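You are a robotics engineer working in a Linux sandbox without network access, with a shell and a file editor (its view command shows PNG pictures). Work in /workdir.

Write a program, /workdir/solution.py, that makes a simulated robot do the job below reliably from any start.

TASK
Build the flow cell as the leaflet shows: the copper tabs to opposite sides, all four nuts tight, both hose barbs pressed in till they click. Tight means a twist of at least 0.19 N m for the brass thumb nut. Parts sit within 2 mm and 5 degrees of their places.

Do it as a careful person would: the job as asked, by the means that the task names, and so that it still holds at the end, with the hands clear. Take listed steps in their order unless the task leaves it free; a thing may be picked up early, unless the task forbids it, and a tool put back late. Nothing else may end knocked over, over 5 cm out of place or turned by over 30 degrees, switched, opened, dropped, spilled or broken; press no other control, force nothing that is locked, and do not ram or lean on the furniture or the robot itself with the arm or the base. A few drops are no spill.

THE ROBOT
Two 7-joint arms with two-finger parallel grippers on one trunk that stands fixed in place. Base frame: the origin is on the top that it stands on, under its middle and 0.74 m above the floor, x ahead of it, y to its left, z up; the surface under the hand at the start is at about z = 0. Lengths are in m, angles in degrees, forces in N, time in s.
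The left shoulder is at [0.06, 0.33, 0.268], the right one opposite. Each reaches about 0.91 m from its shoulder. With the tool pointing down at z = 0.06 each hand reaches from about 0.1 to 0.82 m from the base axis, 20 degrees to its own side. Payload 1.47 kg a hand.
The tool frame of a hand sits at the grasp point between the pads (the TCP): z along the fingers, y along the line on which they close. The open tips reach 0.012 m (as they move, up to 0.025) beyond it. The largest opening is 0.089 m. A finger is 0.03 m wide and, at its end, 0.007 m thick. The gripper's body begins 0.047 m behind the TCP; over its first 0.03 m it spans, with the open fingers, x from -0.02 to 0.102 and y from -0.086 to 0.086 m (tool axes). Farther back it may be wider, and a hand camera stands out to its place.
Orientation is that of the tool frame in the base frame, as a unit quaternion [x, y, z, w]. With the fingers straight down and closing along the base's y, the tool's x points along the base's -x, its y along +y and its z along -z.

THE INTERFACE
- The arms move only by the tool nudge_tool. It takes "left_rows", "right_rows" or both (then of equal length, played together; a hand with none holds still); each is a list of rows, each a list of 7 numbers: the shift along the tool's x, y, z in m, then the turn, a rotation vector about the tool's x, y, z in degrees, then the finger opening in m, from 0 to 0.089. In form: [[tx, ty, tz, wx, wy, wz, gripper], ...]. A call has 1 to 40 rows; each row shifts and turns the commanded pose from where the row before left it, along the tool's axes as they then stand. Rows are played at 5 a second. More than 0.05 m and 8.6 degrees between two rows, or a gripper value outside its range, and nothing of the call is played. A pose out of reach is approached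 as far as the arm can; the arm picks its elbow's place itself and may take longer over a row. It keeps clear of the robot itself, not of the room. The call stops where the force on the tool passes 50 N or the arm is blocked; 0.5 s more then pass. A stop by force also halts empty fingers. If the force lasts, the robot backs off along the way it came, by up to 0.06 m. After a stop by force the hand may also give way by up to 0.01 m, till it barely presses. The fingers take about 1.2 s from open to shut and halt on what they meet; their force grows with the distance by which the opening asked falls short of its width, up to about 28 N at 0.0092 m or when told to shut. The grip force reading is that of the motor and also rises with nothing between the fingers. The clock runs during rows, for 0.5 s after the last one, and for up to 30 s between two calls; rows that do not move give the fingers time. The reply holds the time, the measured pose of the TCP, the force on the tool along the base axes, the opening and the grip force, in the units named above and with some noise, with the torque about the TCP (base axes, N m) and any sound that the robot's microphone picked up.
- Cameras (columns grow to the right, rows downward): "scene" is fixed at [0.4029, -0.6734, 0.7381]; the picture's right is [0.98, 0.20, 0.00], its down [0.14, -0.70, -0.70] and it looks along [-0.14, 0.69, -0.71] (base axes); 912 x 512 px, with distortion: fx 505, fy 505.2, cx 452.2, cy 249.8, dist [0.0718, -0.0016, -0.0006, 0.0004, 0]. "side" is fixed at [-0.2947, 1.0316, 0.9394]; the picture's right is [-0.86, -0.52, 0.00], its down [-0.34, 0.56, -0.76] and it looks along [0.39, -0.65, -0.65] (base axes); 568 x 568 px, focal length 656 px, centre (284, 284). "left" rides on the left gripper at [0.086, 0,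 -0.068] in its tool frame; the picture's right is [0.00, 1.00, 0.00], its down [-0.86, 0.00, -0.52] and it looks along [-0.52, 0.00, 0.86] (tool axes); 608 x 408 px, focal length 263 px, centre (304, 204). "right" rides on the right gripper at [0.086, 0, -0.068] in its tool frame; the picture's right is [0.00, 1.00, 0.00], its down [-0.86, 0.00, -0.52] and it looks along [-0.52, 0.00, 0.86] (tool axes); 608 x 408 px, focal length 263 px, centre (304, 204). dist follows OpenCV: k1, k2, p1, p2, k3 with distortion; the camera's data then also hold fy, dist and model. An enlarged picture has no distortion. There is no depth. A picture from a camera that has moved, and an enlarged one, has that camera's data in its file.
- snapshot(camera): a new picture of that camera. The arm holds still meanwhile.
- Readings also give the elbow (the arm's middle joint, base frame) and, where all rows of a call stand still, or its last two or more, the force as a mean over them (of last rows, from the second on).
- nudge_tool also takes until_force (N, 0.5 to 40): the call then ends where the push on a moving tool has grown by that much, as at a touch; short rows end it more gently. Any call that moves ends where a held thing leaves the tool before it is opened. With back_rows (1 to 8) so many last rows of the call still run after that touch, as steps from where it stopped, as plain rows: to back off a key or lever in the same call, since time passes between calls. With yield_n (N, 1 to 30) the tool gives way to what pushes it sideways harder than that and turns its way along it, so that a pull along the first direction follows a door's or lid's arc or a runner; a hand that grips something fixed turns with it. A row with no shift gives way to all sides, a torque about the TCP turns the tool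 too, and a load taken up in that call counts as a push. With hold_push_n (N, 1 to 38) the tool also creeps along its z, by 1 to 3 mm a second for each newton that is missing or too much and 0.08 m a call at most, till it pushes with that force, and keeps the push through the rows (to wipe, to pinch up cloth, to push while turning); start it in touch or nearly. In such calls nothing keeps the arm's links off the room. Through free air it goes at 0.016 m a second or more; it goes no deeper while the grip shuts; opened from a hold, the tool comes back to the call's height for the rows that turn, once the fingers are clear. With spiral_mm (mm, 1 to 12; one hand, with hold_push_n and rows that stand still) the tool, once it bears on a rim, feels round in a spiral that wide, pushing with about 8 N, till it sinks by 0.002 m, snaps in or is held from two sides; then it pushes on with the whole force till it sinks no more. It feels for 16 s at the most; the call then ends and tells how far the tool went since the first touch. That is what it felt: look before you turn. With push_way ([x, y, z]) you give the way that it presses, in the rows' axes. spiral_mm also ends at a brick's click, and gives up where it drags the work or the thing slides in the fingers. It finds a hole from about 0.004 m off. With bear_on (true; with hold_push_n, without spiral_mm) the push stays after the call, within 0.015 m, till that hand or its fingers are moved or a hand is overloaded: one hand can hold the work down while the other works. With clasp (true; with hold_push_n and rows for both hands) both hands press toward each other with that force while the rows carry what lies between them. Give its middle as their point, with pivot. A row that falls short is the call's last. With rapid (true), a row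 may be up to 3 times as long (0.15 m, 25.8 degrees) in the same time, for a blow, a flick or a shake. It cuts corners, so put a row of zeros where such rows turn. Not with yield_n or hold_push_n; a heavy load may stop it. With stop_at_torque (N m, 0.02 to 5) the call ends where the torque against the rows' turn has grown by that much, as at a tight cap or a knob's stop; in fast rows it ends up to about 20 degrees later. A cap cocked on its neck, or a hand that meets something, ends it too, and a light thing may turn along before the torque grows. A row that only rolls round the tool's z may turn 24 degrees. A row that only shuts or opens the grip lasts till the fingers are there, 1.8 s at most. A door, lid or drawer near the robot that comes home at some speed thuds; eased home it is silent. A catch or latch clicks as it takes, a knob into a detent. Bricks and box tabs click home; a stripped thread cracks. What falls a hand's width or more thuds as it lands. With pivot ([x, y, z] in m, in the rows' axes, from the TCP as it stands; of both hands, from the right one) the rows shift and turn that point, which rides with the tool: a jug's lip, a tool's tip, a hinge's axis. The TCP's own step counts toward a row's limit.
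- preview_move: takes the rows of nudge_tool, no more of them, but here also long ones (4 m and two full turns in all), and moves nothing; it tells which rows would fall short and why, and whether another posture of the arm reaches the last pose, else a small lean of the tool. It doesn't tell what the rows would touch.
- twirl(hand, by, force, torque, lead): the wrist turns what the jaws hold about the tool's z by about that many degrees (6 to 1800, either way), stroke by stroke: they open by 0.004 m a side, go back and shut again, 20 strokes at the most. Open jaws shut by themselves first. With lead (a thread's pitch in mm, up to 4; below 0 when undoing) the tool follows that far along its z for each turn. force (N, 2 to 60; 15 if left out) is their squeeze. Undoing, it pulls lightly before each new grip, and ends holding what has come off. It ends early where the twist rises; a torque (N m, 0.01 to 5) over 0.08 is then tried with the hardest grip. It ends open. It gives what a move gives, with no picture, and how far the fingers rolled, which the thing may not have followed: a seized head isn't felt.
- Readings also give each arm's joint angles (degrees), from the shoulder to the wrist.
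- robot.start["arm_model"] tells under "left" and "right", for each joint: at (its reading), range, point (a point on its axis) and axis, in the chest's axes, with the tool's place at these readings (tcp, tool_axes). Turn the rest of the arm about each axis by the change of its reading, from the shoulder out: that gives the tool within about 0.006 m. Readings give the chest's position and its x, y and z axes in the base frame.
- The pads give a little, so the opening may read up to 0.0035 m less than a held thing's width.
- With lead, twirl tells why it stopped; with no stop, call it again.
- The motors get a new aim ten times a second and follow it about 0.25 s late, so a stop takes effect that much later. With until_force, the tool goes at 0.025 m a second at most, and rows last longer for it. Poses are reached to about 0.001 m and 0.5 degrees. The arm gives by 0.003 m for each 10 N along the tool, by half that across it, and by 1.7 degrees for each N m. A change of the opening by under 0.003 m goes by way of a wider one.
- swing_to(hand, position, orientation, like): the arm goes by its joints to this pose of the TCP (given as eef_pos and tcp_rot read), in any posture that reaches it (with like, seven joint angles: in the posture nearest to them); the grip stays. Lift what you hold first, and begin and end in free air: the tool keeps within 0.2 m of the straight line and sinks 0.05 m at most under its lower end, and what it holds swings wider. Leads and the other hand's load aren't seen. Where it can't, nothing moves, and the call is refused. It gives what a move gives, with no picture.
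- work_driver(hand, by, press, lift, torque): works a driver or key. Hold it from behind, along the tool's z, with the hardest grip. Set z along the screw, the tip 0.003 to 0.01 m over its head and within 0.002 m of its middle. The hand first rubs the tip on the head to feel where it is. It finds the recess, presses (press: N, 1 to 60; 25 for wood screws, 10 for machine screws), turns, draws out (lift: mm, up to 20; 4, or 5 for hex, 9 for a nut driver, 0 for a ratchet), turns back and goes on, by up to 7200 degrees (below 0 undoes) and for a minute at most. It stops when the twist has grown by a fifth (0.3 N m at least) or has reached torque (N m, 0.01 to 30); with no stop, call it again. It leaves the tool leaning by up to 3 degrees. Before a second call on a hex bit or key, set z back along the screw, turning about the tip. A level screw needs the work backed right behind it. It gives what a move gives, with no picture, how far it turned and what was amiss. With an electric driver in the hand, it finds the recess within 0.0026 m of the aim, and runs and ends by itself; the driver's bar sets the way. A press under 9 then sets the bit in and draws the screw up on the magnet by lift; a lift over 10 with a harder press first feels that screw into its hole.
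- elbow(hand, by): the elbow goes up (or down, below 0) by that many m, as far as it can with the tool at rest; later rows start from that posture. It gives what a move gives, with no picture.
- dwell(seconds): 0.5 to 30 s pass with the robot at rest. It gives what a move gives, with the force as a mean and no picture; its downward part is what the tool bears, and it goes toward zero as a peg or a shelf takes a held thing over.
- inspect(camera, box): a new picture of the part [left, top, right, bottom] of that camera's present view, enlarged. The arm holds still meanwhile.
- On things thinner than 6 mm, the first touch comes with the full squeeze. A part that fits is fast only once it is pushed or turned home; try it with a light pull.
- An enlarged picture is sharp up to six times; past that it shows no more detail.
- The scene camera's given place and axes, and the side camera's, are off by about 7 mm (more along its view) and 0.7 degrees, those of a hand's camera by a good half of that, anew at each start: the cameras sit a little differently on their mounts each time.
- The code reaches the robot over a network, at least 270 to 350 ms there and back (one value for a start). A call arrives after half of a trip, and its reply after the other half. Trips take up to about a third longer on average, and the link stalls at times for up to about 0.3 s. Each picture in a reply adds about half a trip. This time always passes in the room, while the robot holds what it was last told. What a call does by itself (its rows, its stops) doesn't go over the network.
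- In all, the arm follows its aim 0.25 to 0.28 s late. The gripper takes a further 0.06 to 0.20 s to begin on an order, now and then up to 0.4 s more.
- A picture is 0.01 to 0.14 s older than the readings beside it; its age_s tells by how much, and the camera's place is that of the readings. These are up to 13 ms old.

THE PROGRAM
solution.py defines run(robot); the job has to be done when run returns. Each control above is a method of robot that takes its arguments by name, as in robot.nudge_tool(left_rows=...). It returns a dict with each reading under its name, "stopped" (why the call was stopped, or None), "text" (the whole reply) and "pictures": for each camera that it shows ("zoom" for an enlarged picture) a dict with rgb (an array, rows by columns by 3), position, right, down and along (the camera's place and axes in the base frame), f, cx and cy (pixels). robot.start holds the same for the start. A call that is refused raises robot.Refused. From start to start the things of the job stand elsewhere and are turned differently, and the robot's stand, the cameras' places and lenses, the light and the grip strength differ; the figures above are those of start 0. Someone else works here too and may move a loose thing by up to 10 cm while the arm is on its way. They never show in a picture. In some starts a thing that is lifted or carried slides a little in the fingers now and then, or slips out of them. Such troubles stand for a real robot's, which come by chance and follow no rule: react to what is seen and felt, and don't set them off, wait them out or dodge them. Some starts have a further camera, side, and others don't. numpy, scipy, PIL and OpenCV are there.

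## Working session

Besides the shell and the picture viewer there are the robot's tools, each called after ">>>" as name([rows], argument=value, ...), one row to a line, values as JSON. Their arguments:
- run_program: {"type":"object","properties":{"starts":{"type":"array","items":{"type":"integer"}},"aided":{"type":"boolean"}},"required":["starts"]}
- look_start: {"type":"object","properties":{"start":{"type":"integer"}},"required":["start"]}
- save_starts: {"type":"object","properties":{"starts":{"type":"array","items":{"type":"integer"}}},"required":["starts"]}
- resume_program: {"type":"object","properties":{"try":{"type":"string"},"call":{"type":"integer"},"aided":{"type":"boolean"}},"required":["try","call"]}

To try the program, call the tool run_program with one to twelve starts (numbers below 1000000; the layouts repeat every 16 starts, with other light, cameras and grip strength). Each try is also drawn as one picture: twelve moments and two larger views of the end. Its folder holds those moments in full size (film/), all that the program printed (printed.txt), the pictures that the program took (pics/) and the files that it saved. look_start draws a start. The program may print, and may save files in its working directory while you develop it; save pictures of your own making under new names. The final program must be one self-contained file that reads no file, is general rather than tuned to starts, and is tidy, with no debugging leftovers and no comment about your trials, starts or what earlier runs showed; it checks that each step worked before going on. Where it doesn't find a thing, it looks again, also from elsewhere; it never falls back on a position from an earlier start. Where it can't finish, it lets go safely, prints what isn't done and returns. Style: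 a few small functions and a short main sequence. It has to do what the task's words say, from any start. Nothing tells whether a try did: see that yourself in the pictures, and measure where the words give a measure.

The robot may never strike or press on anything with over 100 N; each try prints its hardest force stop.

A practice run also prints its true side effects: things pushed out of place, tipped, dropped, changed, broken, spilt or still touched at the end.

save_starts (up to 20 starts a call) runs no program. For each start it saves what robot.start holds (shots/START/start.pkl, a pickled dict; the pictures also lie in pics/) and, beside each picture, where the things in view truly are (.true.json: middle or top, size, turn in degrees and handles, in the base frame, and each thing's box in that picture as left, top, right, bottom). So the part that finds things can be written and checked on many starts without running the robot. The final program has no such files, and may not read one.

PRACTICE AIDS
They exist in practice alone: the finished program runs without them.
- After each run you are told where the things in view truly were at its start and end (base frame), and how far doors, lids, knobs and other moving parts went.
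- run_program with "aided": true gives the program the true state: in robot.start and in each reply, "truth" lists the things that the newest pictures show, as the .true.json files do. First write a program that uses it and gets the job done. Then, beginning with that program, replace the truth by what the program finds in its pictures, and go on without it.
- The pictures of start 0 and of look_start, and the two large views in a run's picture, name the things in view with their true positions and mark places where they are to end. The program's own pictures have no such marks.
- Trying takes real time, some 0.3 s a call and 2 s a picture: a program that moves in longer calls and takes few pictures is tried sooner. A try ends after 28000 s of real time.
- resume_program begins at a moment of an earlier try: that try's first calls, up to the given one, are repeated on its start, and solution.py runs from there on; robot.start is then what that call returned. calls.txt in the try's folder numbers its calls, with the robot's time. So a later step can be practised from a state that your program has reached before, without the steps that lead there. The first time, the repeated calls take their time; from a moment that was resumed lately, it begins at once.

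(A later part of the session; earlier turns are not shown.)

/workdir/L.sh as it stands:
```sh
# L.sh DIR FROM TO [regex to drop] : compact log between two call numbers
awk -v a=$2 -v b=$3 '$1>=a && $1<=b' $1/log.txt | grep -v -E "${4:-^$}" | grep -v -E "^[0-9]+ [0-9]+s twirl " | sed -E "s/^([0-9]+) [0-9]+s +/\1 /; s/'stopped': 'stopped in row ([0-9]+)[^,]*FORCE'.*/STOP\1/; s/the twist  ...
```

View /workdir/v/a.png

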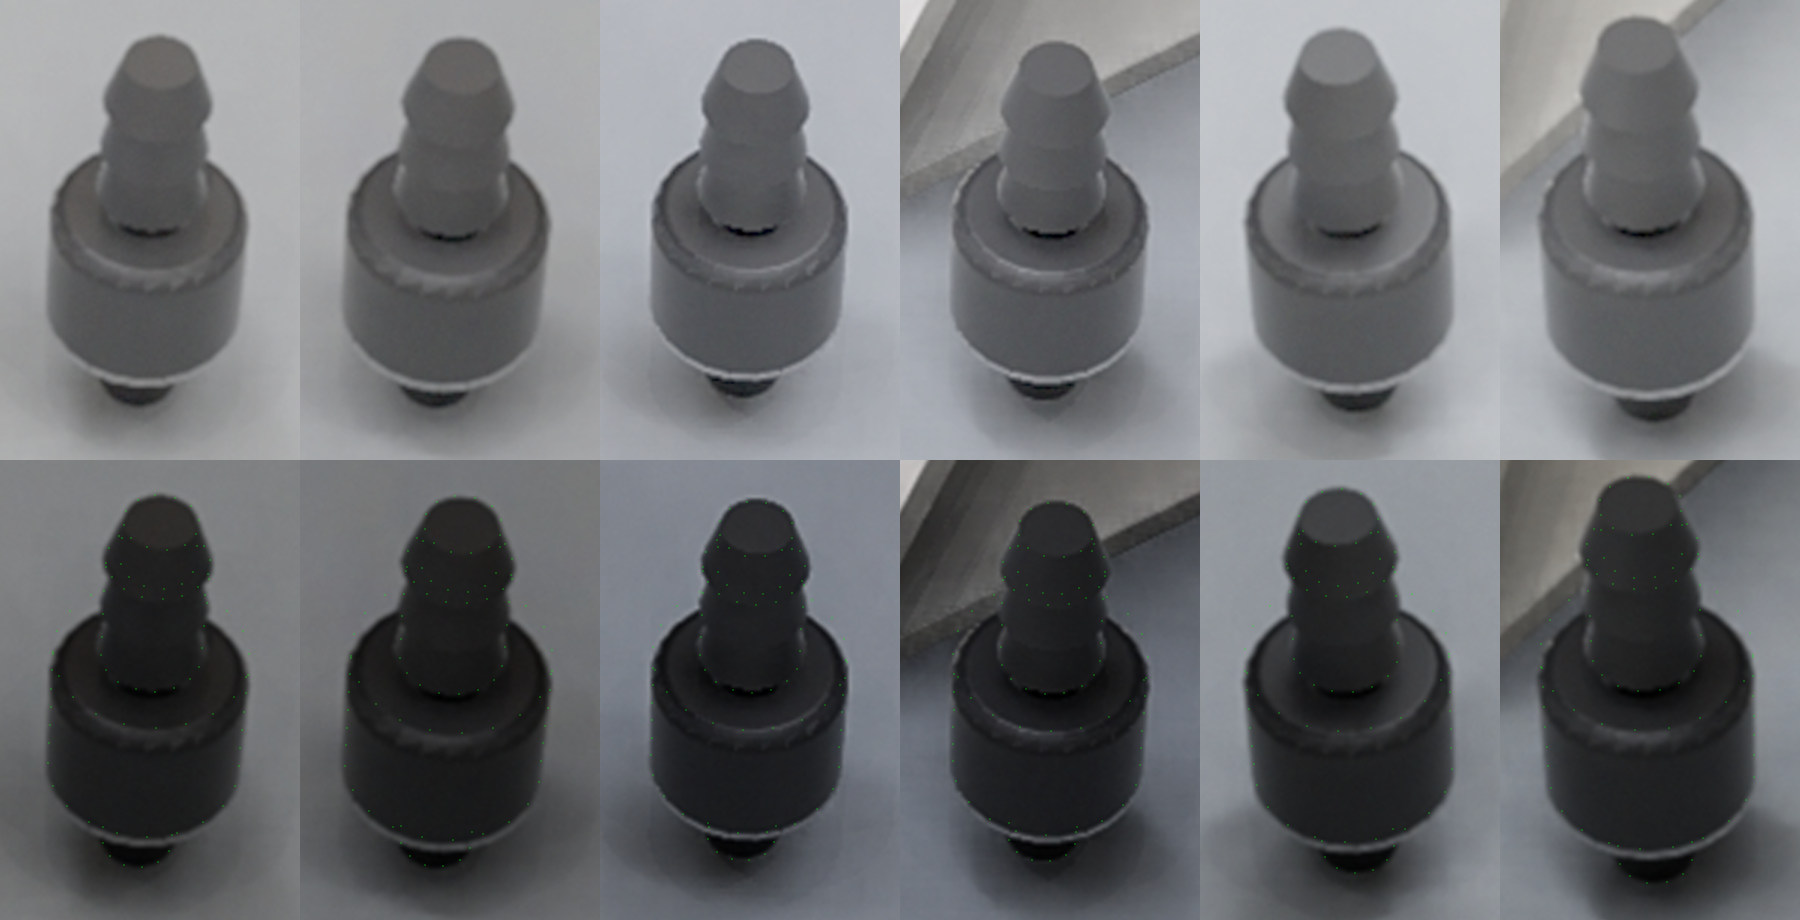

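```bash
cd /workdir && W=230 sh L.sh runs/025_start31 1079 1200 'excess|listed|wall| t9\.| t10\.[0-3]' | head -110
```

```text
1079 mark (308.8 479.9 63.1 y90.2 t0.0) 0.909
1079 cell barb (17.8 0.3 81.4 y-80.0 t0.0) 0.733 world (308.4 497.7 81.4 y10.2 t0.0) moved 1.248
1079 ==== barb (375.0 460.0 0.0 y0.0 t0.0)
1081 l nudge 37 (389.3 377.0 168.6 y-79.9 t11.2) F [-0.4 0.6 0.1] w89.0/0 J [49 -32 -47 146 -37 65 -54] 
1082 sighted barb [(377.5 447.5 13.0 y0.0 t0.0) (375.0 467.5 0.0 y0.0 t0.0) (357.5 397.5 0.0 y0.0 t0.0)]
1085 l nudge 21 (419.6 517.3 181.1 y59.7 t11.1) F [-0.2 0.2 0.4] w89.0/0 J [29 -3 -59 126 3 66 29] 
1086 sighted barb [(375.0 467.5 0.0 y0.0 t0.0) (375.0 447.5 13.0 y0.0 t0.0) (342.5 422.5 13.0 y0.0 t0.0)]
1089 l nudge 14 (312.2 520.8 168.4 y140.0 t11.0) F [-0.1 0.7 0.9] w89.0/0 J [-4 -35 -39 154 -13 53 110] 
1090 sighted barb [(249.6 471.9 88.9 y-127.4 t35.9) (249.9 467.8 84.4 y-126.3 t34.8) (249.1 477.9 93.3 y136.7 t40.3)]
1091 measured [[(251.6 473.1 79.3 y-60.6 t84.6) 0.433 washer] [(250.3 472.6 85.0 y126.7 t46.9) 0.365 barb]]
1093 l nudge 21 (337.8 464.0 226.2 y-0.2 t10.7) F [ 0. -0.1 -0.2] w89.0/0 J [36 -38 -49 137 -28 83 3] 
1094 sighted barb [(376.7 456.8 11.7 y-169.4 t73.8) (377.1 457.9 13.7 y13.9 t69.7) (376.6 458.5 12.1 y11.4 t72.9)]
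1095 measured [[(372.0 465.5 18.6 y91.9 t89.8) 0.626 washer] [(377.0 456.9 9.7 y88.5 t86.5) 0.659 barb]]
1095 plan left 6.437 (-20.8 -18.1 17.3 y112.0 t90.0) 0.035 False (395.5 472.4 31.5 y179.9 t22.3)
1097 l nudge 26 (423.7 467.3 101.1 y180.0 t22.4) F [-0.3 -0.6 -0.4] w44.6/0 J [92 -65 -89 119 -60 100 -151] 
1098 hover (375.5 456.7 9.9 y88.6 t86.6) 0.830
1099 l nudge 19 {uf4} (396.7 472.7 35.7 y-179.9 t22.4) F [ 0.1 -0.4 0.3] w44.6/0 J [89 -68 -96 126 -67 94 -150] 
1100 l nudge 6 {uf4} (395.7 472.6 30.8 y-179.9 t22.4) F [-1. -1.5 -0.3] w44.6/0 J [89 -68 -96 127 -68 93 -150] 
1100 early -0.553
1101 l nudge 2 (395.7 472.5 31.2 y-179.9 t22.4) F [ 0. -0.1 1.4] w0.0/20 
1102 l nudge 2 (395.7 472.6 31.1 y-179.9 t22.4) F [-0.7 -0.1 -0.1] w45.1/0 
1102 TROUBLE putting in the barb the fingers missed it
1103 l nudge 5 (406.7 471.0 59.1 y180.0 t22.4) F [ 0.3 -0.4 -0.4] w45.1/0 J [90 -68 -93 124 -65 96 -150] 
1104 l nudge 2 (406.3 471.2 88.5 y-179.9 t22.4) F [ 0.1 -0.6 -0.9] w45.1/0 
1104 ==== barb (377.0 456.9 9.7 y88.5 t86.5)
1105 l elbow 0 {'by': 0.2} (406.2 471.1 88.4 y180.0 t22.4) F [0.4 0.8 0.6] w45.1/0 {'left hand out of reach, approached as far as the arm can': 'row 1'} 
1107 l nudge 17 (390.5 392.8 161.9 y-80.0 t11.0) F [-0.3 0. 1.1] w88.4/0 J [32 -25 -35 148 -29 58 -64] 
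1108 sighted barb [(374.9 476.6 13.0 y0.0 t0.0) (372.4 504.1 0.0 y0.0 t0.0) (282.4 391.6 13.0 y0.0 t0.0)]
1111 l nudge 21 (415.4 547.6 180.6 y59.8 t11.1) F [ 0.6 -0.4 -0.5] w88.4/0 J [9 1 -43 123 6 67 23] 
1112 sighted barb [(372.4 504.1 0.0 y0.0 t0.0) (374.9 481.6 13.0 y0.0 t0.0) (342.4 424.1 13.0 y0.0 t0.0)]
1113 measured [[(371.0 507.4 -1.4 y-43.9 t14.6) 0.657 washer] [(373.4 504.7 -5.4 y131.9 t0.0) 0.622 barb]]
1115 l nudge 14 (309.8 558.2 168.3 y140.2 t11.0) F [ 0.4 -0.4 -0.3] w88.4/0 J [-12 -27 -36 150 -6 52 99] 
1116 sighted barb [(313.9 559.0 72.8 y147.9 t33.5) (312.8 546.5 43.9 y38.7 t15.1) (250.7 530.1 92.1 y39.9 t15.3)]
1117 measured [[(313.1 550.1 55.6 y-89.6 t64.2) 0.796 washer] [(312.7 537.4 42.8 y83.4 t28.6) 0.518 barb]]
1117 TROUBLE putting in the barb what was taken for it is a washer
1143 l nudge 19 (194.9 620.6 348.9 y65.0 t0.2) F [-0.1 -0.7 -0.4] w88.4/0 J [3 -49 -42 123 -30 97 34] 
1161 ==== barb (372.5 492.5 0.0 y0.0 t0.0)
1163 r nudge 18 (194.6 -621.0 347.4 y-65.1 t0.1) F [-0.7 -0.2 0.3] w88.6/0 J [-7 -43 -38 124 -25 92 27] 
1165 l nudge 10 (436.4 546.8 168.7 y40.1 t10.7) F [ 0.1 -0.5 0.1] w88.4/0 J [36 15 -71 119 16 68 -3] 
1166 sighted barb [(372.5 547.5 0.0 y0.0 t0.0) (385.0 530.0 13.0 y0.0 t0.0) (295.0 540.0 13.0 y0.0 t0.0)]
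1169 l nudge 13 (331.0 618.8 167.4 y120.0 t10.8) F [-0.2 -0.2 0.3] w88.4/0 J [54 21 -110 133 33 64 44] 
1170 sighted barb [(372.5 510.0 0.0 y0.0 t0.0) (292.5 540.0 13.0 y0.0 t0.0) (347.5 560.0 0.0 y0.0 t0.0)]
1171 measured [[(371.4 505.4 0.5 y45.0 t23.0) 0.639 washer] [(376.7 507.0 -8.2 y178.8 t12.7) 0.524 barb]]
1173 l nudge 23 (435.6 456.4 168.3 y-40.1 t10.9) F [ 0. 0.2 -0.6] w88.4/0 J [94 15 -111 132 6 59 -61] 
1174 sighted barb [(375.5 493.2 6.7 y-171.6 t87.8) (375.0 493.0 6.8 y-47.0 t85.6) (375.9 494.2 7.1 y-160.3 t87.1)]
1175 measured [[(367.9 496.5 5.5 y-0.8 t67.3) 0.623 washer] [(375.1 493.0 7.3 y98.0 t89.7) 0.778 barb]]
1175 plan left 5.270 (-22.0 -9.0 17.2 y-90.0 t90.0) 0.035 False (381.6 511.2 29.4 y8.0 t0.3)
1177 l nudge 10 (381.6 511.9 105.1 y7.9 t0.1) F [-0.1 -0.1 -1.1] w44.9/0 J [86 17 -115 147 23 43 -39] 
1178 hover (374.9 493.6 7.4 y97.4 t89.7) 0.781
1179 l nudge 19 {uf4} (381.8 512.9 39.5 y7.9 t0.2) F [-0.2 -0.7 1.4] w44.9/0 J [80 -10 -112 149 -21 28 -6] {STOP19
1179 early 10.099
1179 TROUBLE putting in the barb the fingers meet something beside it
1180 l nudge 5 (382.1 512.2 69.7 y7.9 t0.2) F [ 0.1 -0.1 -0.1] w44.9/0 J [74 8 -101 149 14 34 -32] 
1181 l nudge 2 (382.0 512.4 99.0 y7.8 t0.3) F [-0.5 0.4 -0.9] w44.9/0 
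1181 ==== barb (375.1 493.0 7.3 y98.0 t89.7)
1183 l nudge 6 (450.9 538.3 159.5 y19.9 t10.9) F [-0.5 0.2 0.2] w88.5/0 J [34 17 -66 118 14 67 -19] 
1184 sighted barb [(375.2 545.1 0.0 y0.0 t0.0) (387.7 527.6 13.0 y0.0 t0.0) (385.2 507.6 0.0 y0.0 t0.0)]
1187 l nudge 13 (415.3 473.6 168.3 y-59.8 t10.8) F [ 0.6 -0.1 -0.4] w88.5/0 J [44 -19 -57 137 -31 61 -54] 
1188 sighted barb [(382.7 485.1 13.0 y0.0 t0.0) (370.2 420.1 0.0 y0.0 t0.0) (370.2 535.1 0.0 y0.0 t0.0)]
1191 l nudge 21 (397.9 566.0 179.8 y79.9 t11.1) F [-0.5 1.2 -0.1] w88.5/0 J [27 -3 -65 126 5 64 40] 
1192 sighted barb [(374.5 492.7 5.7 y-175.4 t84.1) (375.1 493.1 6.6 y-174.2 t82.6) (367.4 528.8 10.4 y68.2 t77.8)]
1193 measured [[(371.4 508.3 4.3 y-74.1 t83.7) 0.710 washer] [(374.9 493.1 6.9 y-81.8 t89.1) 0.790 barb]]
1193 plan left 6.167 (-24.2 -9.8 17.3 y112.0 t90.0) 0.035 False (382.0 511.9 30.8 y-172.1 t22.0)
1195 l nudge 18 (409.6 516.6 100.2 y-172.2 t22.2) F [-0.1 0.3 0.3] w44.9/0 J [18 18 -46 122 7 67 156] 
1196 hover (375.2 493.7 7.8 y-80.3 t89.2) 0.856
1197 l nudge 19 {uf4} (384.0 512.2 35.6 y-172.1 t22.1) F [1.4 0.7 0.9] w45.1/1 J [16 23 -43 129 11 56 153] 
1198 l nudge 7 {uf4} (384.0 512.2 35.6 y-171.9 t22.1) F [ 0.4 -0.9 0.5] w44.8/0 J [16 23 -43 129 11 56 153] {STOP4
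1198 early 5.192
1198 TROUBLE putting in the barb the fingers meet something beside it
1199 l nudge 4 (394.5 515.4 63.3 y-171.9 t22.0) F [ 0.6 -0.3 0.1] w44.8/0 
1200 l nudge 2 (395.2 515.8 92.7 y-172.1 t22.0) F [ 0. 0.2 -0.2] w44.8/0 
1200 ==== barb (374.9 493.1 6.9 y-81.8 t89.1)
```

```bash
cd /workdir && wc -l src/*.py && cat src/a_*.py src/b_*.py
```

```text
  189 src/a_geometry.py
  189 src/b_vision.py
  175 src/c_finding.py
  204 src/d_arm.py
  221 src/e_bench.py
  459 src/f_steps.py
   52 src/g_main.py
 1489 total
"""Builds the flow cell of the leaflet: nine plates, four washers, four nuts, two hose barbs.

Both hand cameras are calibrated on the cell's base. Every part is found by colour, measured by
fitting its outline to close pictures, measured again in the hand, put in by touch and checked.
"""
from collections import namedtuple
from contextlib import suppress
from functools import cached_property, lru_cache
from itertools import product

import cv2
import numpy as np
from scipy.spatial.transform import Rotation


class Trouble(Exception):
    """A step did not work out."""


class Refusal(Trouble):
    """The robot would not do what it was asked."""


class Astray(Trouble):
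    """The base is not where it was."""


# ---------------------------------------------------------------- shapes and poses

X, Y, Z = np.eye(3)


def mm(*rows):
    """Rounded prisms: x, y, half length, half width, corner radius, bottom, top."""
    return np.array(rows, float).reshape(-1, 7) / 1000


def disc(radius, bottom, top, x=0, y=0):
    return x, y, radius, radius, radius, bottom, top


def sheet(thickness):
    return 0, 0, 44, 26, 3, 0, thickness


def pin_holes(thickness):
    return [disc(2.9, 0, thickness, *pin) for pin in PINS]


PINS = [(35.2, 0), (-35.2, 0)]
STUDS = [(52.4, 33.2), (-52.4, -33.2), (52.4, -33.2), (-52.4, 33.2)]
PORTS = [(17, 0), (-17, 0)]
SOLIDS = {
    'base': mm((0, 0, 74.8, 54.4, 0, 0, 15.6), (0, 0, 44, 26, 0, 15.6, 19),
               *[disc(2.4, 19, 69, *pin) for pin in PINS], *[disc(3, 15.6, 94.5, *stud) for stud in STUDS]),
    'collector': mm(sheet(3), (59, 0, 15, 10, 0, 0, 3)),
    'graphite': mm(sheet(12)),
    'gasket': mm(sheet(2.5)),
    'membrane': mm(sheet(4)),
    'insulator': mm(sheet(5)),
    'end plate': mm((0, 0, 65, 45, 6, 0, 12), (0, 0, 30, 17, 3, 12, 26)),
    'washer': mm(disc(8, 0, 8)),
    'nut': mm(disc(12.8, 4, 13), disc(8, 0, 4)),
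    'barb': mm(disc(7, 9, 21), disc(2.6, 0, 9), disc(3.6, 21, 30.6), disc(2.6, 30.6, 34.5)),
}
HOLES = {
    'collector': mm(*pin_holes(3), disc(2, 0, 3, 65)),
    'graphite': mm(*pin_holes(12)),
    'gasket': mm(*pin_holes(2.5), (0, 0, 25, 17, 0, 0, 2.5)),
    'membrane': mm(*pin_holes(4), (0, 0, 23, 15, 0, 3.5, 4)),
    'insulator': mm(*pin_holes(5)),
    'end plate': mm(*pin_holes(12), *[disc(3.7, 0, 12, *stud) for stud in STUDS], *[disc(2.7, 12, 26, *port) for port in PORTS]),
    'washer': mm(disc(3.4, 0, 8)),
    'nut': mm(disc(3.3, 0, 13)),
}
ROUND = ('washer', 'nut', 'barb')


def unit(v):
    return v / np.maximum(np.linalg.norm(v, axis=-1, keepdims=True), 1e-12)


def rot(axis, degrees):
    """Rotation matrices about the x, y or z axis."""
    angle = np.radians(np.asarray(degrees, float))
    i = 'xyz'.index(axis)
    j, k = (i + 1) % 3, (i + 2) % 3
    R = np.zeros(angle.shape + (3, 3))
    R[..., i, i] = 1
    R[..., j, j] = R[..., k, k] = np.cos(angle)
    R[..., k, j], R[..., j, k] = np.sin(angle), -np.sin(angle)
    return R


def turned(vector):
    return Rotation.from_rotvec(vector).as_matrix()


def turn_of(R):
    return Rotation.from_matrix(R).as_rotvec()


class Pose:
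    """A frame: its origin p and its axes, the columns of R."""

    def __init__(self, p=(0, 0, 0), R=np.eye(3)):
        self.p, self.R = np.array(p, float), np.array(R, float)

    def __matmul__(self, other):
        return Pose(self.out(other.p), self.R @ other.R)

    def __add__(self, shift):
        return Pose(self.p + shift, self.R)

    def inverse(self):
        return Pose(-self.p @ self.R, self.R.T)

    def out(self, points):
        return np.asarray(points) @ self.R.T + self.p

    def into(self, points):
        return (points - self.p) @ self.R

    def nudged(self, twist):
        return Pose(self.p + twist[:3], turned(twist[3:]) @ self.R)

    @property
    def yaw(self):
        return np.degrees(np.arctan2(self.R[1, 0], self.R[0, 0]))

    @property
    def tilt(self):
        return np.degrees(np.arccos(min(1, abs(self.R[2, 2]))))


def apart(a, b):
    """The level distance of two poses."""
    return np.linalg.norm((a.p - b.p)[:2])


def distance(prisms, points):
    """The signed distance from points to the nearest of some prisms."""
    x, y, a, b, r, bottom, top = prisms.T
    u, v = np.abs(points[..., :1] - x) - a + r, np.abs(points[..., 1:2] - y) - b + r
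    side = np.hypot(np.maximum(u, 0), np.maximum(v, 0)) + np.minimum(np.maximum(u, v), 0) - r
    rise = np.maximum(bottom - points[..., 2:], points[..., 2:] - top)
    return (np.hypot(np.maximum(side, 0), np.maximum(rise, 0)) + np.minimum(np.maximum(side, rise), 0)).min(-1)


def corners(prisms):
    return np.array([(x + i * a, y + j * b, z) for x, y, a, b, _, *ends in prisms
                     for i, j, z in product((1, -1), (1, -1), ends)])


@lru_cache(None)
def rim(prism):
    """Points round a prism's outline with their outward normals."""
    x, y, a, b, r = prism[:5]
    points, normals = [], []
    for k, (sx, sy) in enumerate(((1, 1), (-1, 1), (-1, -1), (1, -1))):
        corner = np.array([x + sx * (a - r), y + sy * (b - r), 0])
        for angle in 90 * (k + np.linspace(0, 1, 2 * int(3 + r * 300) + 1)[1::2]) if r else ():
            normals.append(rot('z', angle) @ X)
            points.append(corner + r * normals[-1])
        normal, length = rot('z', 90 * k + 90) @ X, 2 * ((a, b)[k % 2] - r)
        for s in np.linspace(0, length, 2 * int(length / .0025) + 1)[1::2]:
            normals.append(normal)
            points.append(corner + r * normal + s * np.cross(Z, normal))
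    return np.array(points), np.array(normals)


@lru_cache(None)
def cloud(kind):
    """Points all over a shape."""
    points = []
    for prism in SOLIDS[kind]:
        outline, centre = rim(tuple(prism))[0][::2], prism[:2] @ [X, Y]
        points += [outline + height * Z for height in np.arange(prism[6], prism[5] - 1e-6, -.012)]
        points += [centre + (outline - centre) * s + prism[6] * Z for s in np.arange(0, 1, .007 / prism[3])]
    return np.concatenate(points)


def middle(kind):
    return SOLIDS[kind][:, 6].max() / 2 * Z


def levelled(pose):
    """A pose set level, if it is nearly so."""
    return Pose(pose.p, rot('z', pose.yaw)) if pose.R[2, 2] > .996 else pose


# ---------------------------------------------------------------- pictures

class Lens:
    """What is known of a hand's camera: how it really sits, and the bench top's tint in it."""

    def __init__(self):
        self.error, self.tint = Pose(), np.zeros(2)


class View:
    """A picture of a hand's camera, with the finger frames that may hide things in it."""

    def __init__(self, picture, lens, fingers=()):
        axes = Rotation.from_matrix(np.c_[picture['right'], picture['down'], picture['along']]).as_matrix()
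        self.told, self.lens, self.fingers = Pose(picture['position'], axes), lens, fingers
        self.f, self.centre = picture['f'], np.array([picture['cx'], picture['cy']]) - .5
        self.rgb = picture['rgb']

    @property
    def camera(self):
        return self.told @ self.lens.error

    def project(self, points):
        q = self.camera.into(points)
        return self.f * q[..., :2] / np.maximum(q[..., 2:], 1e-3) + self.centre

    def inside(self, uv, margin=2):
        return np.all((uv > margin) & (uv < np.array(self.rgb.shape[1::-1]) - 1 - margin), -1)

    @cached_property
    def shades(self):
        return cv2.GaussianBlur(np.log(self.rgb.astype(np.float32) + 25), (0, 0), .7)

    @cached_property
    def colours(self):
        """Red over green, green over blue and brightness, as logarithms."""
        light = np.log(cv2.GaussianBlur(self.rgb.astype(np.float32), (0, 0), .5) + 8)
        return np.dstack([-np.diff(light), light.max(2)])

    @cached_property
    def tones(self):
        """The colours against that of the bench top."""
        seen = self.bench_samples()
        seen = seen[np.argsort(np.linalg.norm(seen[:, :2] - self.lens.tint, axis=1))[:len(seen) // 3]]
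        return self.colours - np.float32([*self.lens.tint, np.median(seen[:, 2])])

    @cached_property
    def unmasked(self):
        """Where the picture shows something other than the gripper."""
        mask = np.ones(self.rgb.shape[:2], np.float32)
        mask[int(.92 * len(mask)):] = 0
        for frame, prisms in self.fingers:
            for prism in prisms:
                paint(mask, self.project(frame.out(corners(prism[None] + mm((0, 0, 3, 3, 0, -3, 3))))), 0)
        return mask

    def trust(self, points):
        """How well a grid of points shows: near, in the open, and neither in the glare nor at a graze."""
        uv, ray = self.project(points), self.camera.p - points
        reach = np.linalg.norm(ray, axis=-1)
        slant = np.interp(np.degrees(np.arccos(ray[..., 2] / reach)), (24, 41, 55, 62), (.03, 1, 1, 0))
        return self.inside(uv) * sample(self.unmasked, uv) * slant / reach

    def bench_samples(self):
        points = level((.3, self.camera.p[1]), (.25, .5), .005)
        return sample(self.colours, self.project(points))[self.trust(points) > .5]


def level(middle, half, step):
    """A grid of points on the bench top."""
    x, y = (np.arange(m - h, m + h, step) for m, h in zip(middle, half))
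    return np.stack(np.meshgrid(x, y, [0], indexing='ij'), -1)[:, :, 0]


def sample(image, uv):
    uv = uv.astype(np.float32)
    return cv2.remap(image, uv[..., 0], uv[..., 1], cv2.INTER_LINEAR, borderMode=cv2.BORDER_REPLICATE)


def paint(image, uv, value):
    cv2.fillConvexPoly(image, cv2.convexHull(uv.astype(np.int32)), float(value))


def contour(kind, eye):
    """The edges of a shape as seen from eye: points, tangents, outward normals, and if they are skyline."""
    edges = []
    for prism in SOLIDS[kind]:
        points, normals = rim(tuple(prism))
        tangents, faces = np.cross(Z, normals), np.sum((eye - points) * normals, 1) > 0
        for end, out in ((prism[5], -1), (prism[6], 1)):
            shown = out * (eye[2] - end) > 0
            edges.append([column[faces | shown] for column in (points + end * Z, tangents, normals + out * Z, faces != shown)])
        heights = np.linspace(prism[5], prism[6], 2 * int((prism[6] - prism[5]) / .002) + 1)[1::2, None] * Z
        for i in np.flatnonzero(faces != np.roll(faces, 1)) if prism[4] == prism[2] else ():
            normal, ones = unit(normals[i] + normals[i - 1]), np.ones((len(heights), 1))
            edges.append((prism[:2] @ [X, Y] + prism[4] * normal + heights, ones * Z, ones * normal, ones[:, 0] > 0))
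    for prism in HOLES.get(kind, ()):
        points, normals = rim(tuple(prism))
        end = prism[6] if eye[2] > prism[5] else prism[5]
        edges.append((points + end * Z, np.cross(Z, normals), -normals, np.zeros(len(points), bool)))
    return [np.concatenate(column) for column in zip(*edges)]


def hidden(points, eye, prisms):
    """Which points lie behind some prisms."""
    steps = np.r_[.001, .002:.02:.002, .02:.11:.004][:, None]
    return distance(prisms, points[:, None] + unit(eye - points)[:, None] * steps).min(1) < -.0002


def visible_edges(kind, pose, view, covers=()):
    """The edges of a thing that a view shows, in the thing's frame."""
    eye = view.camera.p
    edges = contour(kind, pose.into(eye))
    world = pose.out(edges[0])
    seen = view.inside(view.project(world)) & ~hidden(edges[0], pose.into(eye), SOLIDS[kind])
    for frame, prisms in (*view.fingers, *covers):
        seen &= ~hidden(frame.into(world), frame.into(eye), prisms)
    return [column[seen] for column in edges]


def edge_offsets(view, image, pose, edges, reach):
    """How far (m) the picture's edges lie from the given ones, their strength, and how a shift shows."""
    points = pose.out(edges[0])
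    uv, q = view.project(points), view.camera.into(points)
    across = unit(view.project(pose.out(edges[0] + 1e-4 * edges[1])) - uv)[:, ::-1] * [1, -1]
    across *= np.sign(np.sum((view.project(pose.out(edges[0] + 1e-4 * edges[2])) - uv) * across, 1))[:, None]
    pixel = q[:, 2] / view.f
    span = max(reach / np.median(pixel), 1.5)
    steps = np.arange(-np.ceil(span) - 2, np.ceil(span) + 3)
    profile = sample(image, uv[:, None] + across[:, None] * steps[:, None])
    slope = profile[:, :-2] - profile[:, 2:]
    slope = np.linalg.norm(slope, axis=2) if image.ndim == 3 else np.maximum(slope, 0)
    before, middle, after = slope[:, :-2], slope[:, 1:-1], slope[:, 2:]
    peaks = np.sqrt(middle) * (middle > before) * (middle >= after) * np.exp(-.7 * (steps[2:-2] / span) ** 2)
    best = np.arange(len(uv)), peaks.argmax(1)
    fine = .5 * (after - before)[best] / np.maximum((2 * middle - before - after)[best], 1e-6)
    strength = np.where(peaks[best] > 0, middle[best], 0)
    pull = np.c_[across, -np.sum(across * q[:, :2], 1) / q[:, 2]]
    return (steps[2:-2][best[1]] + np.clip(fine, -1, 1)) * pixel, strength, pull, pixel


FREE = np.array([.05, .05, .05, .5, .5, .5])
FLAT = np.array([.05, .05, 1e-5, 1e-5, 1e-5, .5])
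NEAR = np.array([.001, .001, .001, 1e-5, 1e-5, .015])
LEVEL = np.array([.003, .003, .0002, .02, .02, .02])
UPRIGHT = np.array([.0002, .0002, .005, 1e-5, 1e-5, 1e-5])
FINE = (.002, .0015, .001, .001, .0006, .0006, .0005)


def fit(kind, pose, views, give=FREE, reaches=FINE, images=None, covers=(), lens=None):
    """Fits a shape's edges to views; gives its pose and the share of edges that were met.

    give tells how far each of the six freedoms may stray. With images, the skyline is fitted to
    these likeness maps instead. With lens, the error of that camera's mount is fitted too.
    """
    start, share = pose, 0
    shown = images or [view.shades for view in views]
    edges = [visible_edges(kind, pose, view, covers) for view in views]
    edges = [[column[e[3]] for column in e] if images else e for e in edges]
    least = .4 * len(views) * len(contour(kind, X + Z)[0]) * (kind != 'base')
    prior = 1 / np.r_[give, np.repeat((.005, .01) if lens else (1e-6, 1e-6), 3)] ** 2
    for reach in reaches:
        rows = []
        for view, image, edge in zip(views, shown, edges):
            if len(edge[0]):
                offset, strength, pull, pixel = edge_offsets(view, image, pose, edge, reach)
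                points, camera = pose.out(edge[0]), view.camera
                push = pull @ camera.R.T
                rows.append(np.c_[offset, strength, pixel, push, np.cross(points - pose.p, push),
                                  -pull, -np.cross(camera.into(points), pull)])
        if not rows:
            return pose, 0
        offset, strength, pixel, jacobian = np.split(np.concatenate(rows), [1, 2, 3], 1)
        offset, strength, pixel = offset[:, 0], strength[:, 0], pixel[:, 0]
        error = lens.error if lens else Pose()
        drift = np.r_[pose.p - start.p, turn_of(pose.R @ start.R.T), error.p, turn_of(error.R)]
        step = np.zeros(12)
        for scale in (reach, reach / 2, reach / 4, reach / 4):
            scale = np.maximum(scale, .5 * pixel)
            weight = np.minimum(strength / .15, 1) / (1 + ((offset - jacobian @ step) / scale) ** 2) ** 2 / (3 * scale) ** 2
            weighted = jacobian.T * weight
            step = np.linalg.solve(weighted @ jacobian + np.diag(prior), weighted @ offset - prior * drift)
        pose = pose.nudged(step[:6])
        if lens:
            lens.error = lens.error @ Pose(step[6:9], turned(step[9:]))
        share = np.sum((np.abs(offset) < np.maximum(.0004, pixel)) & (strength > .06)) / max(len(offset), least)
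    return pose, share
```

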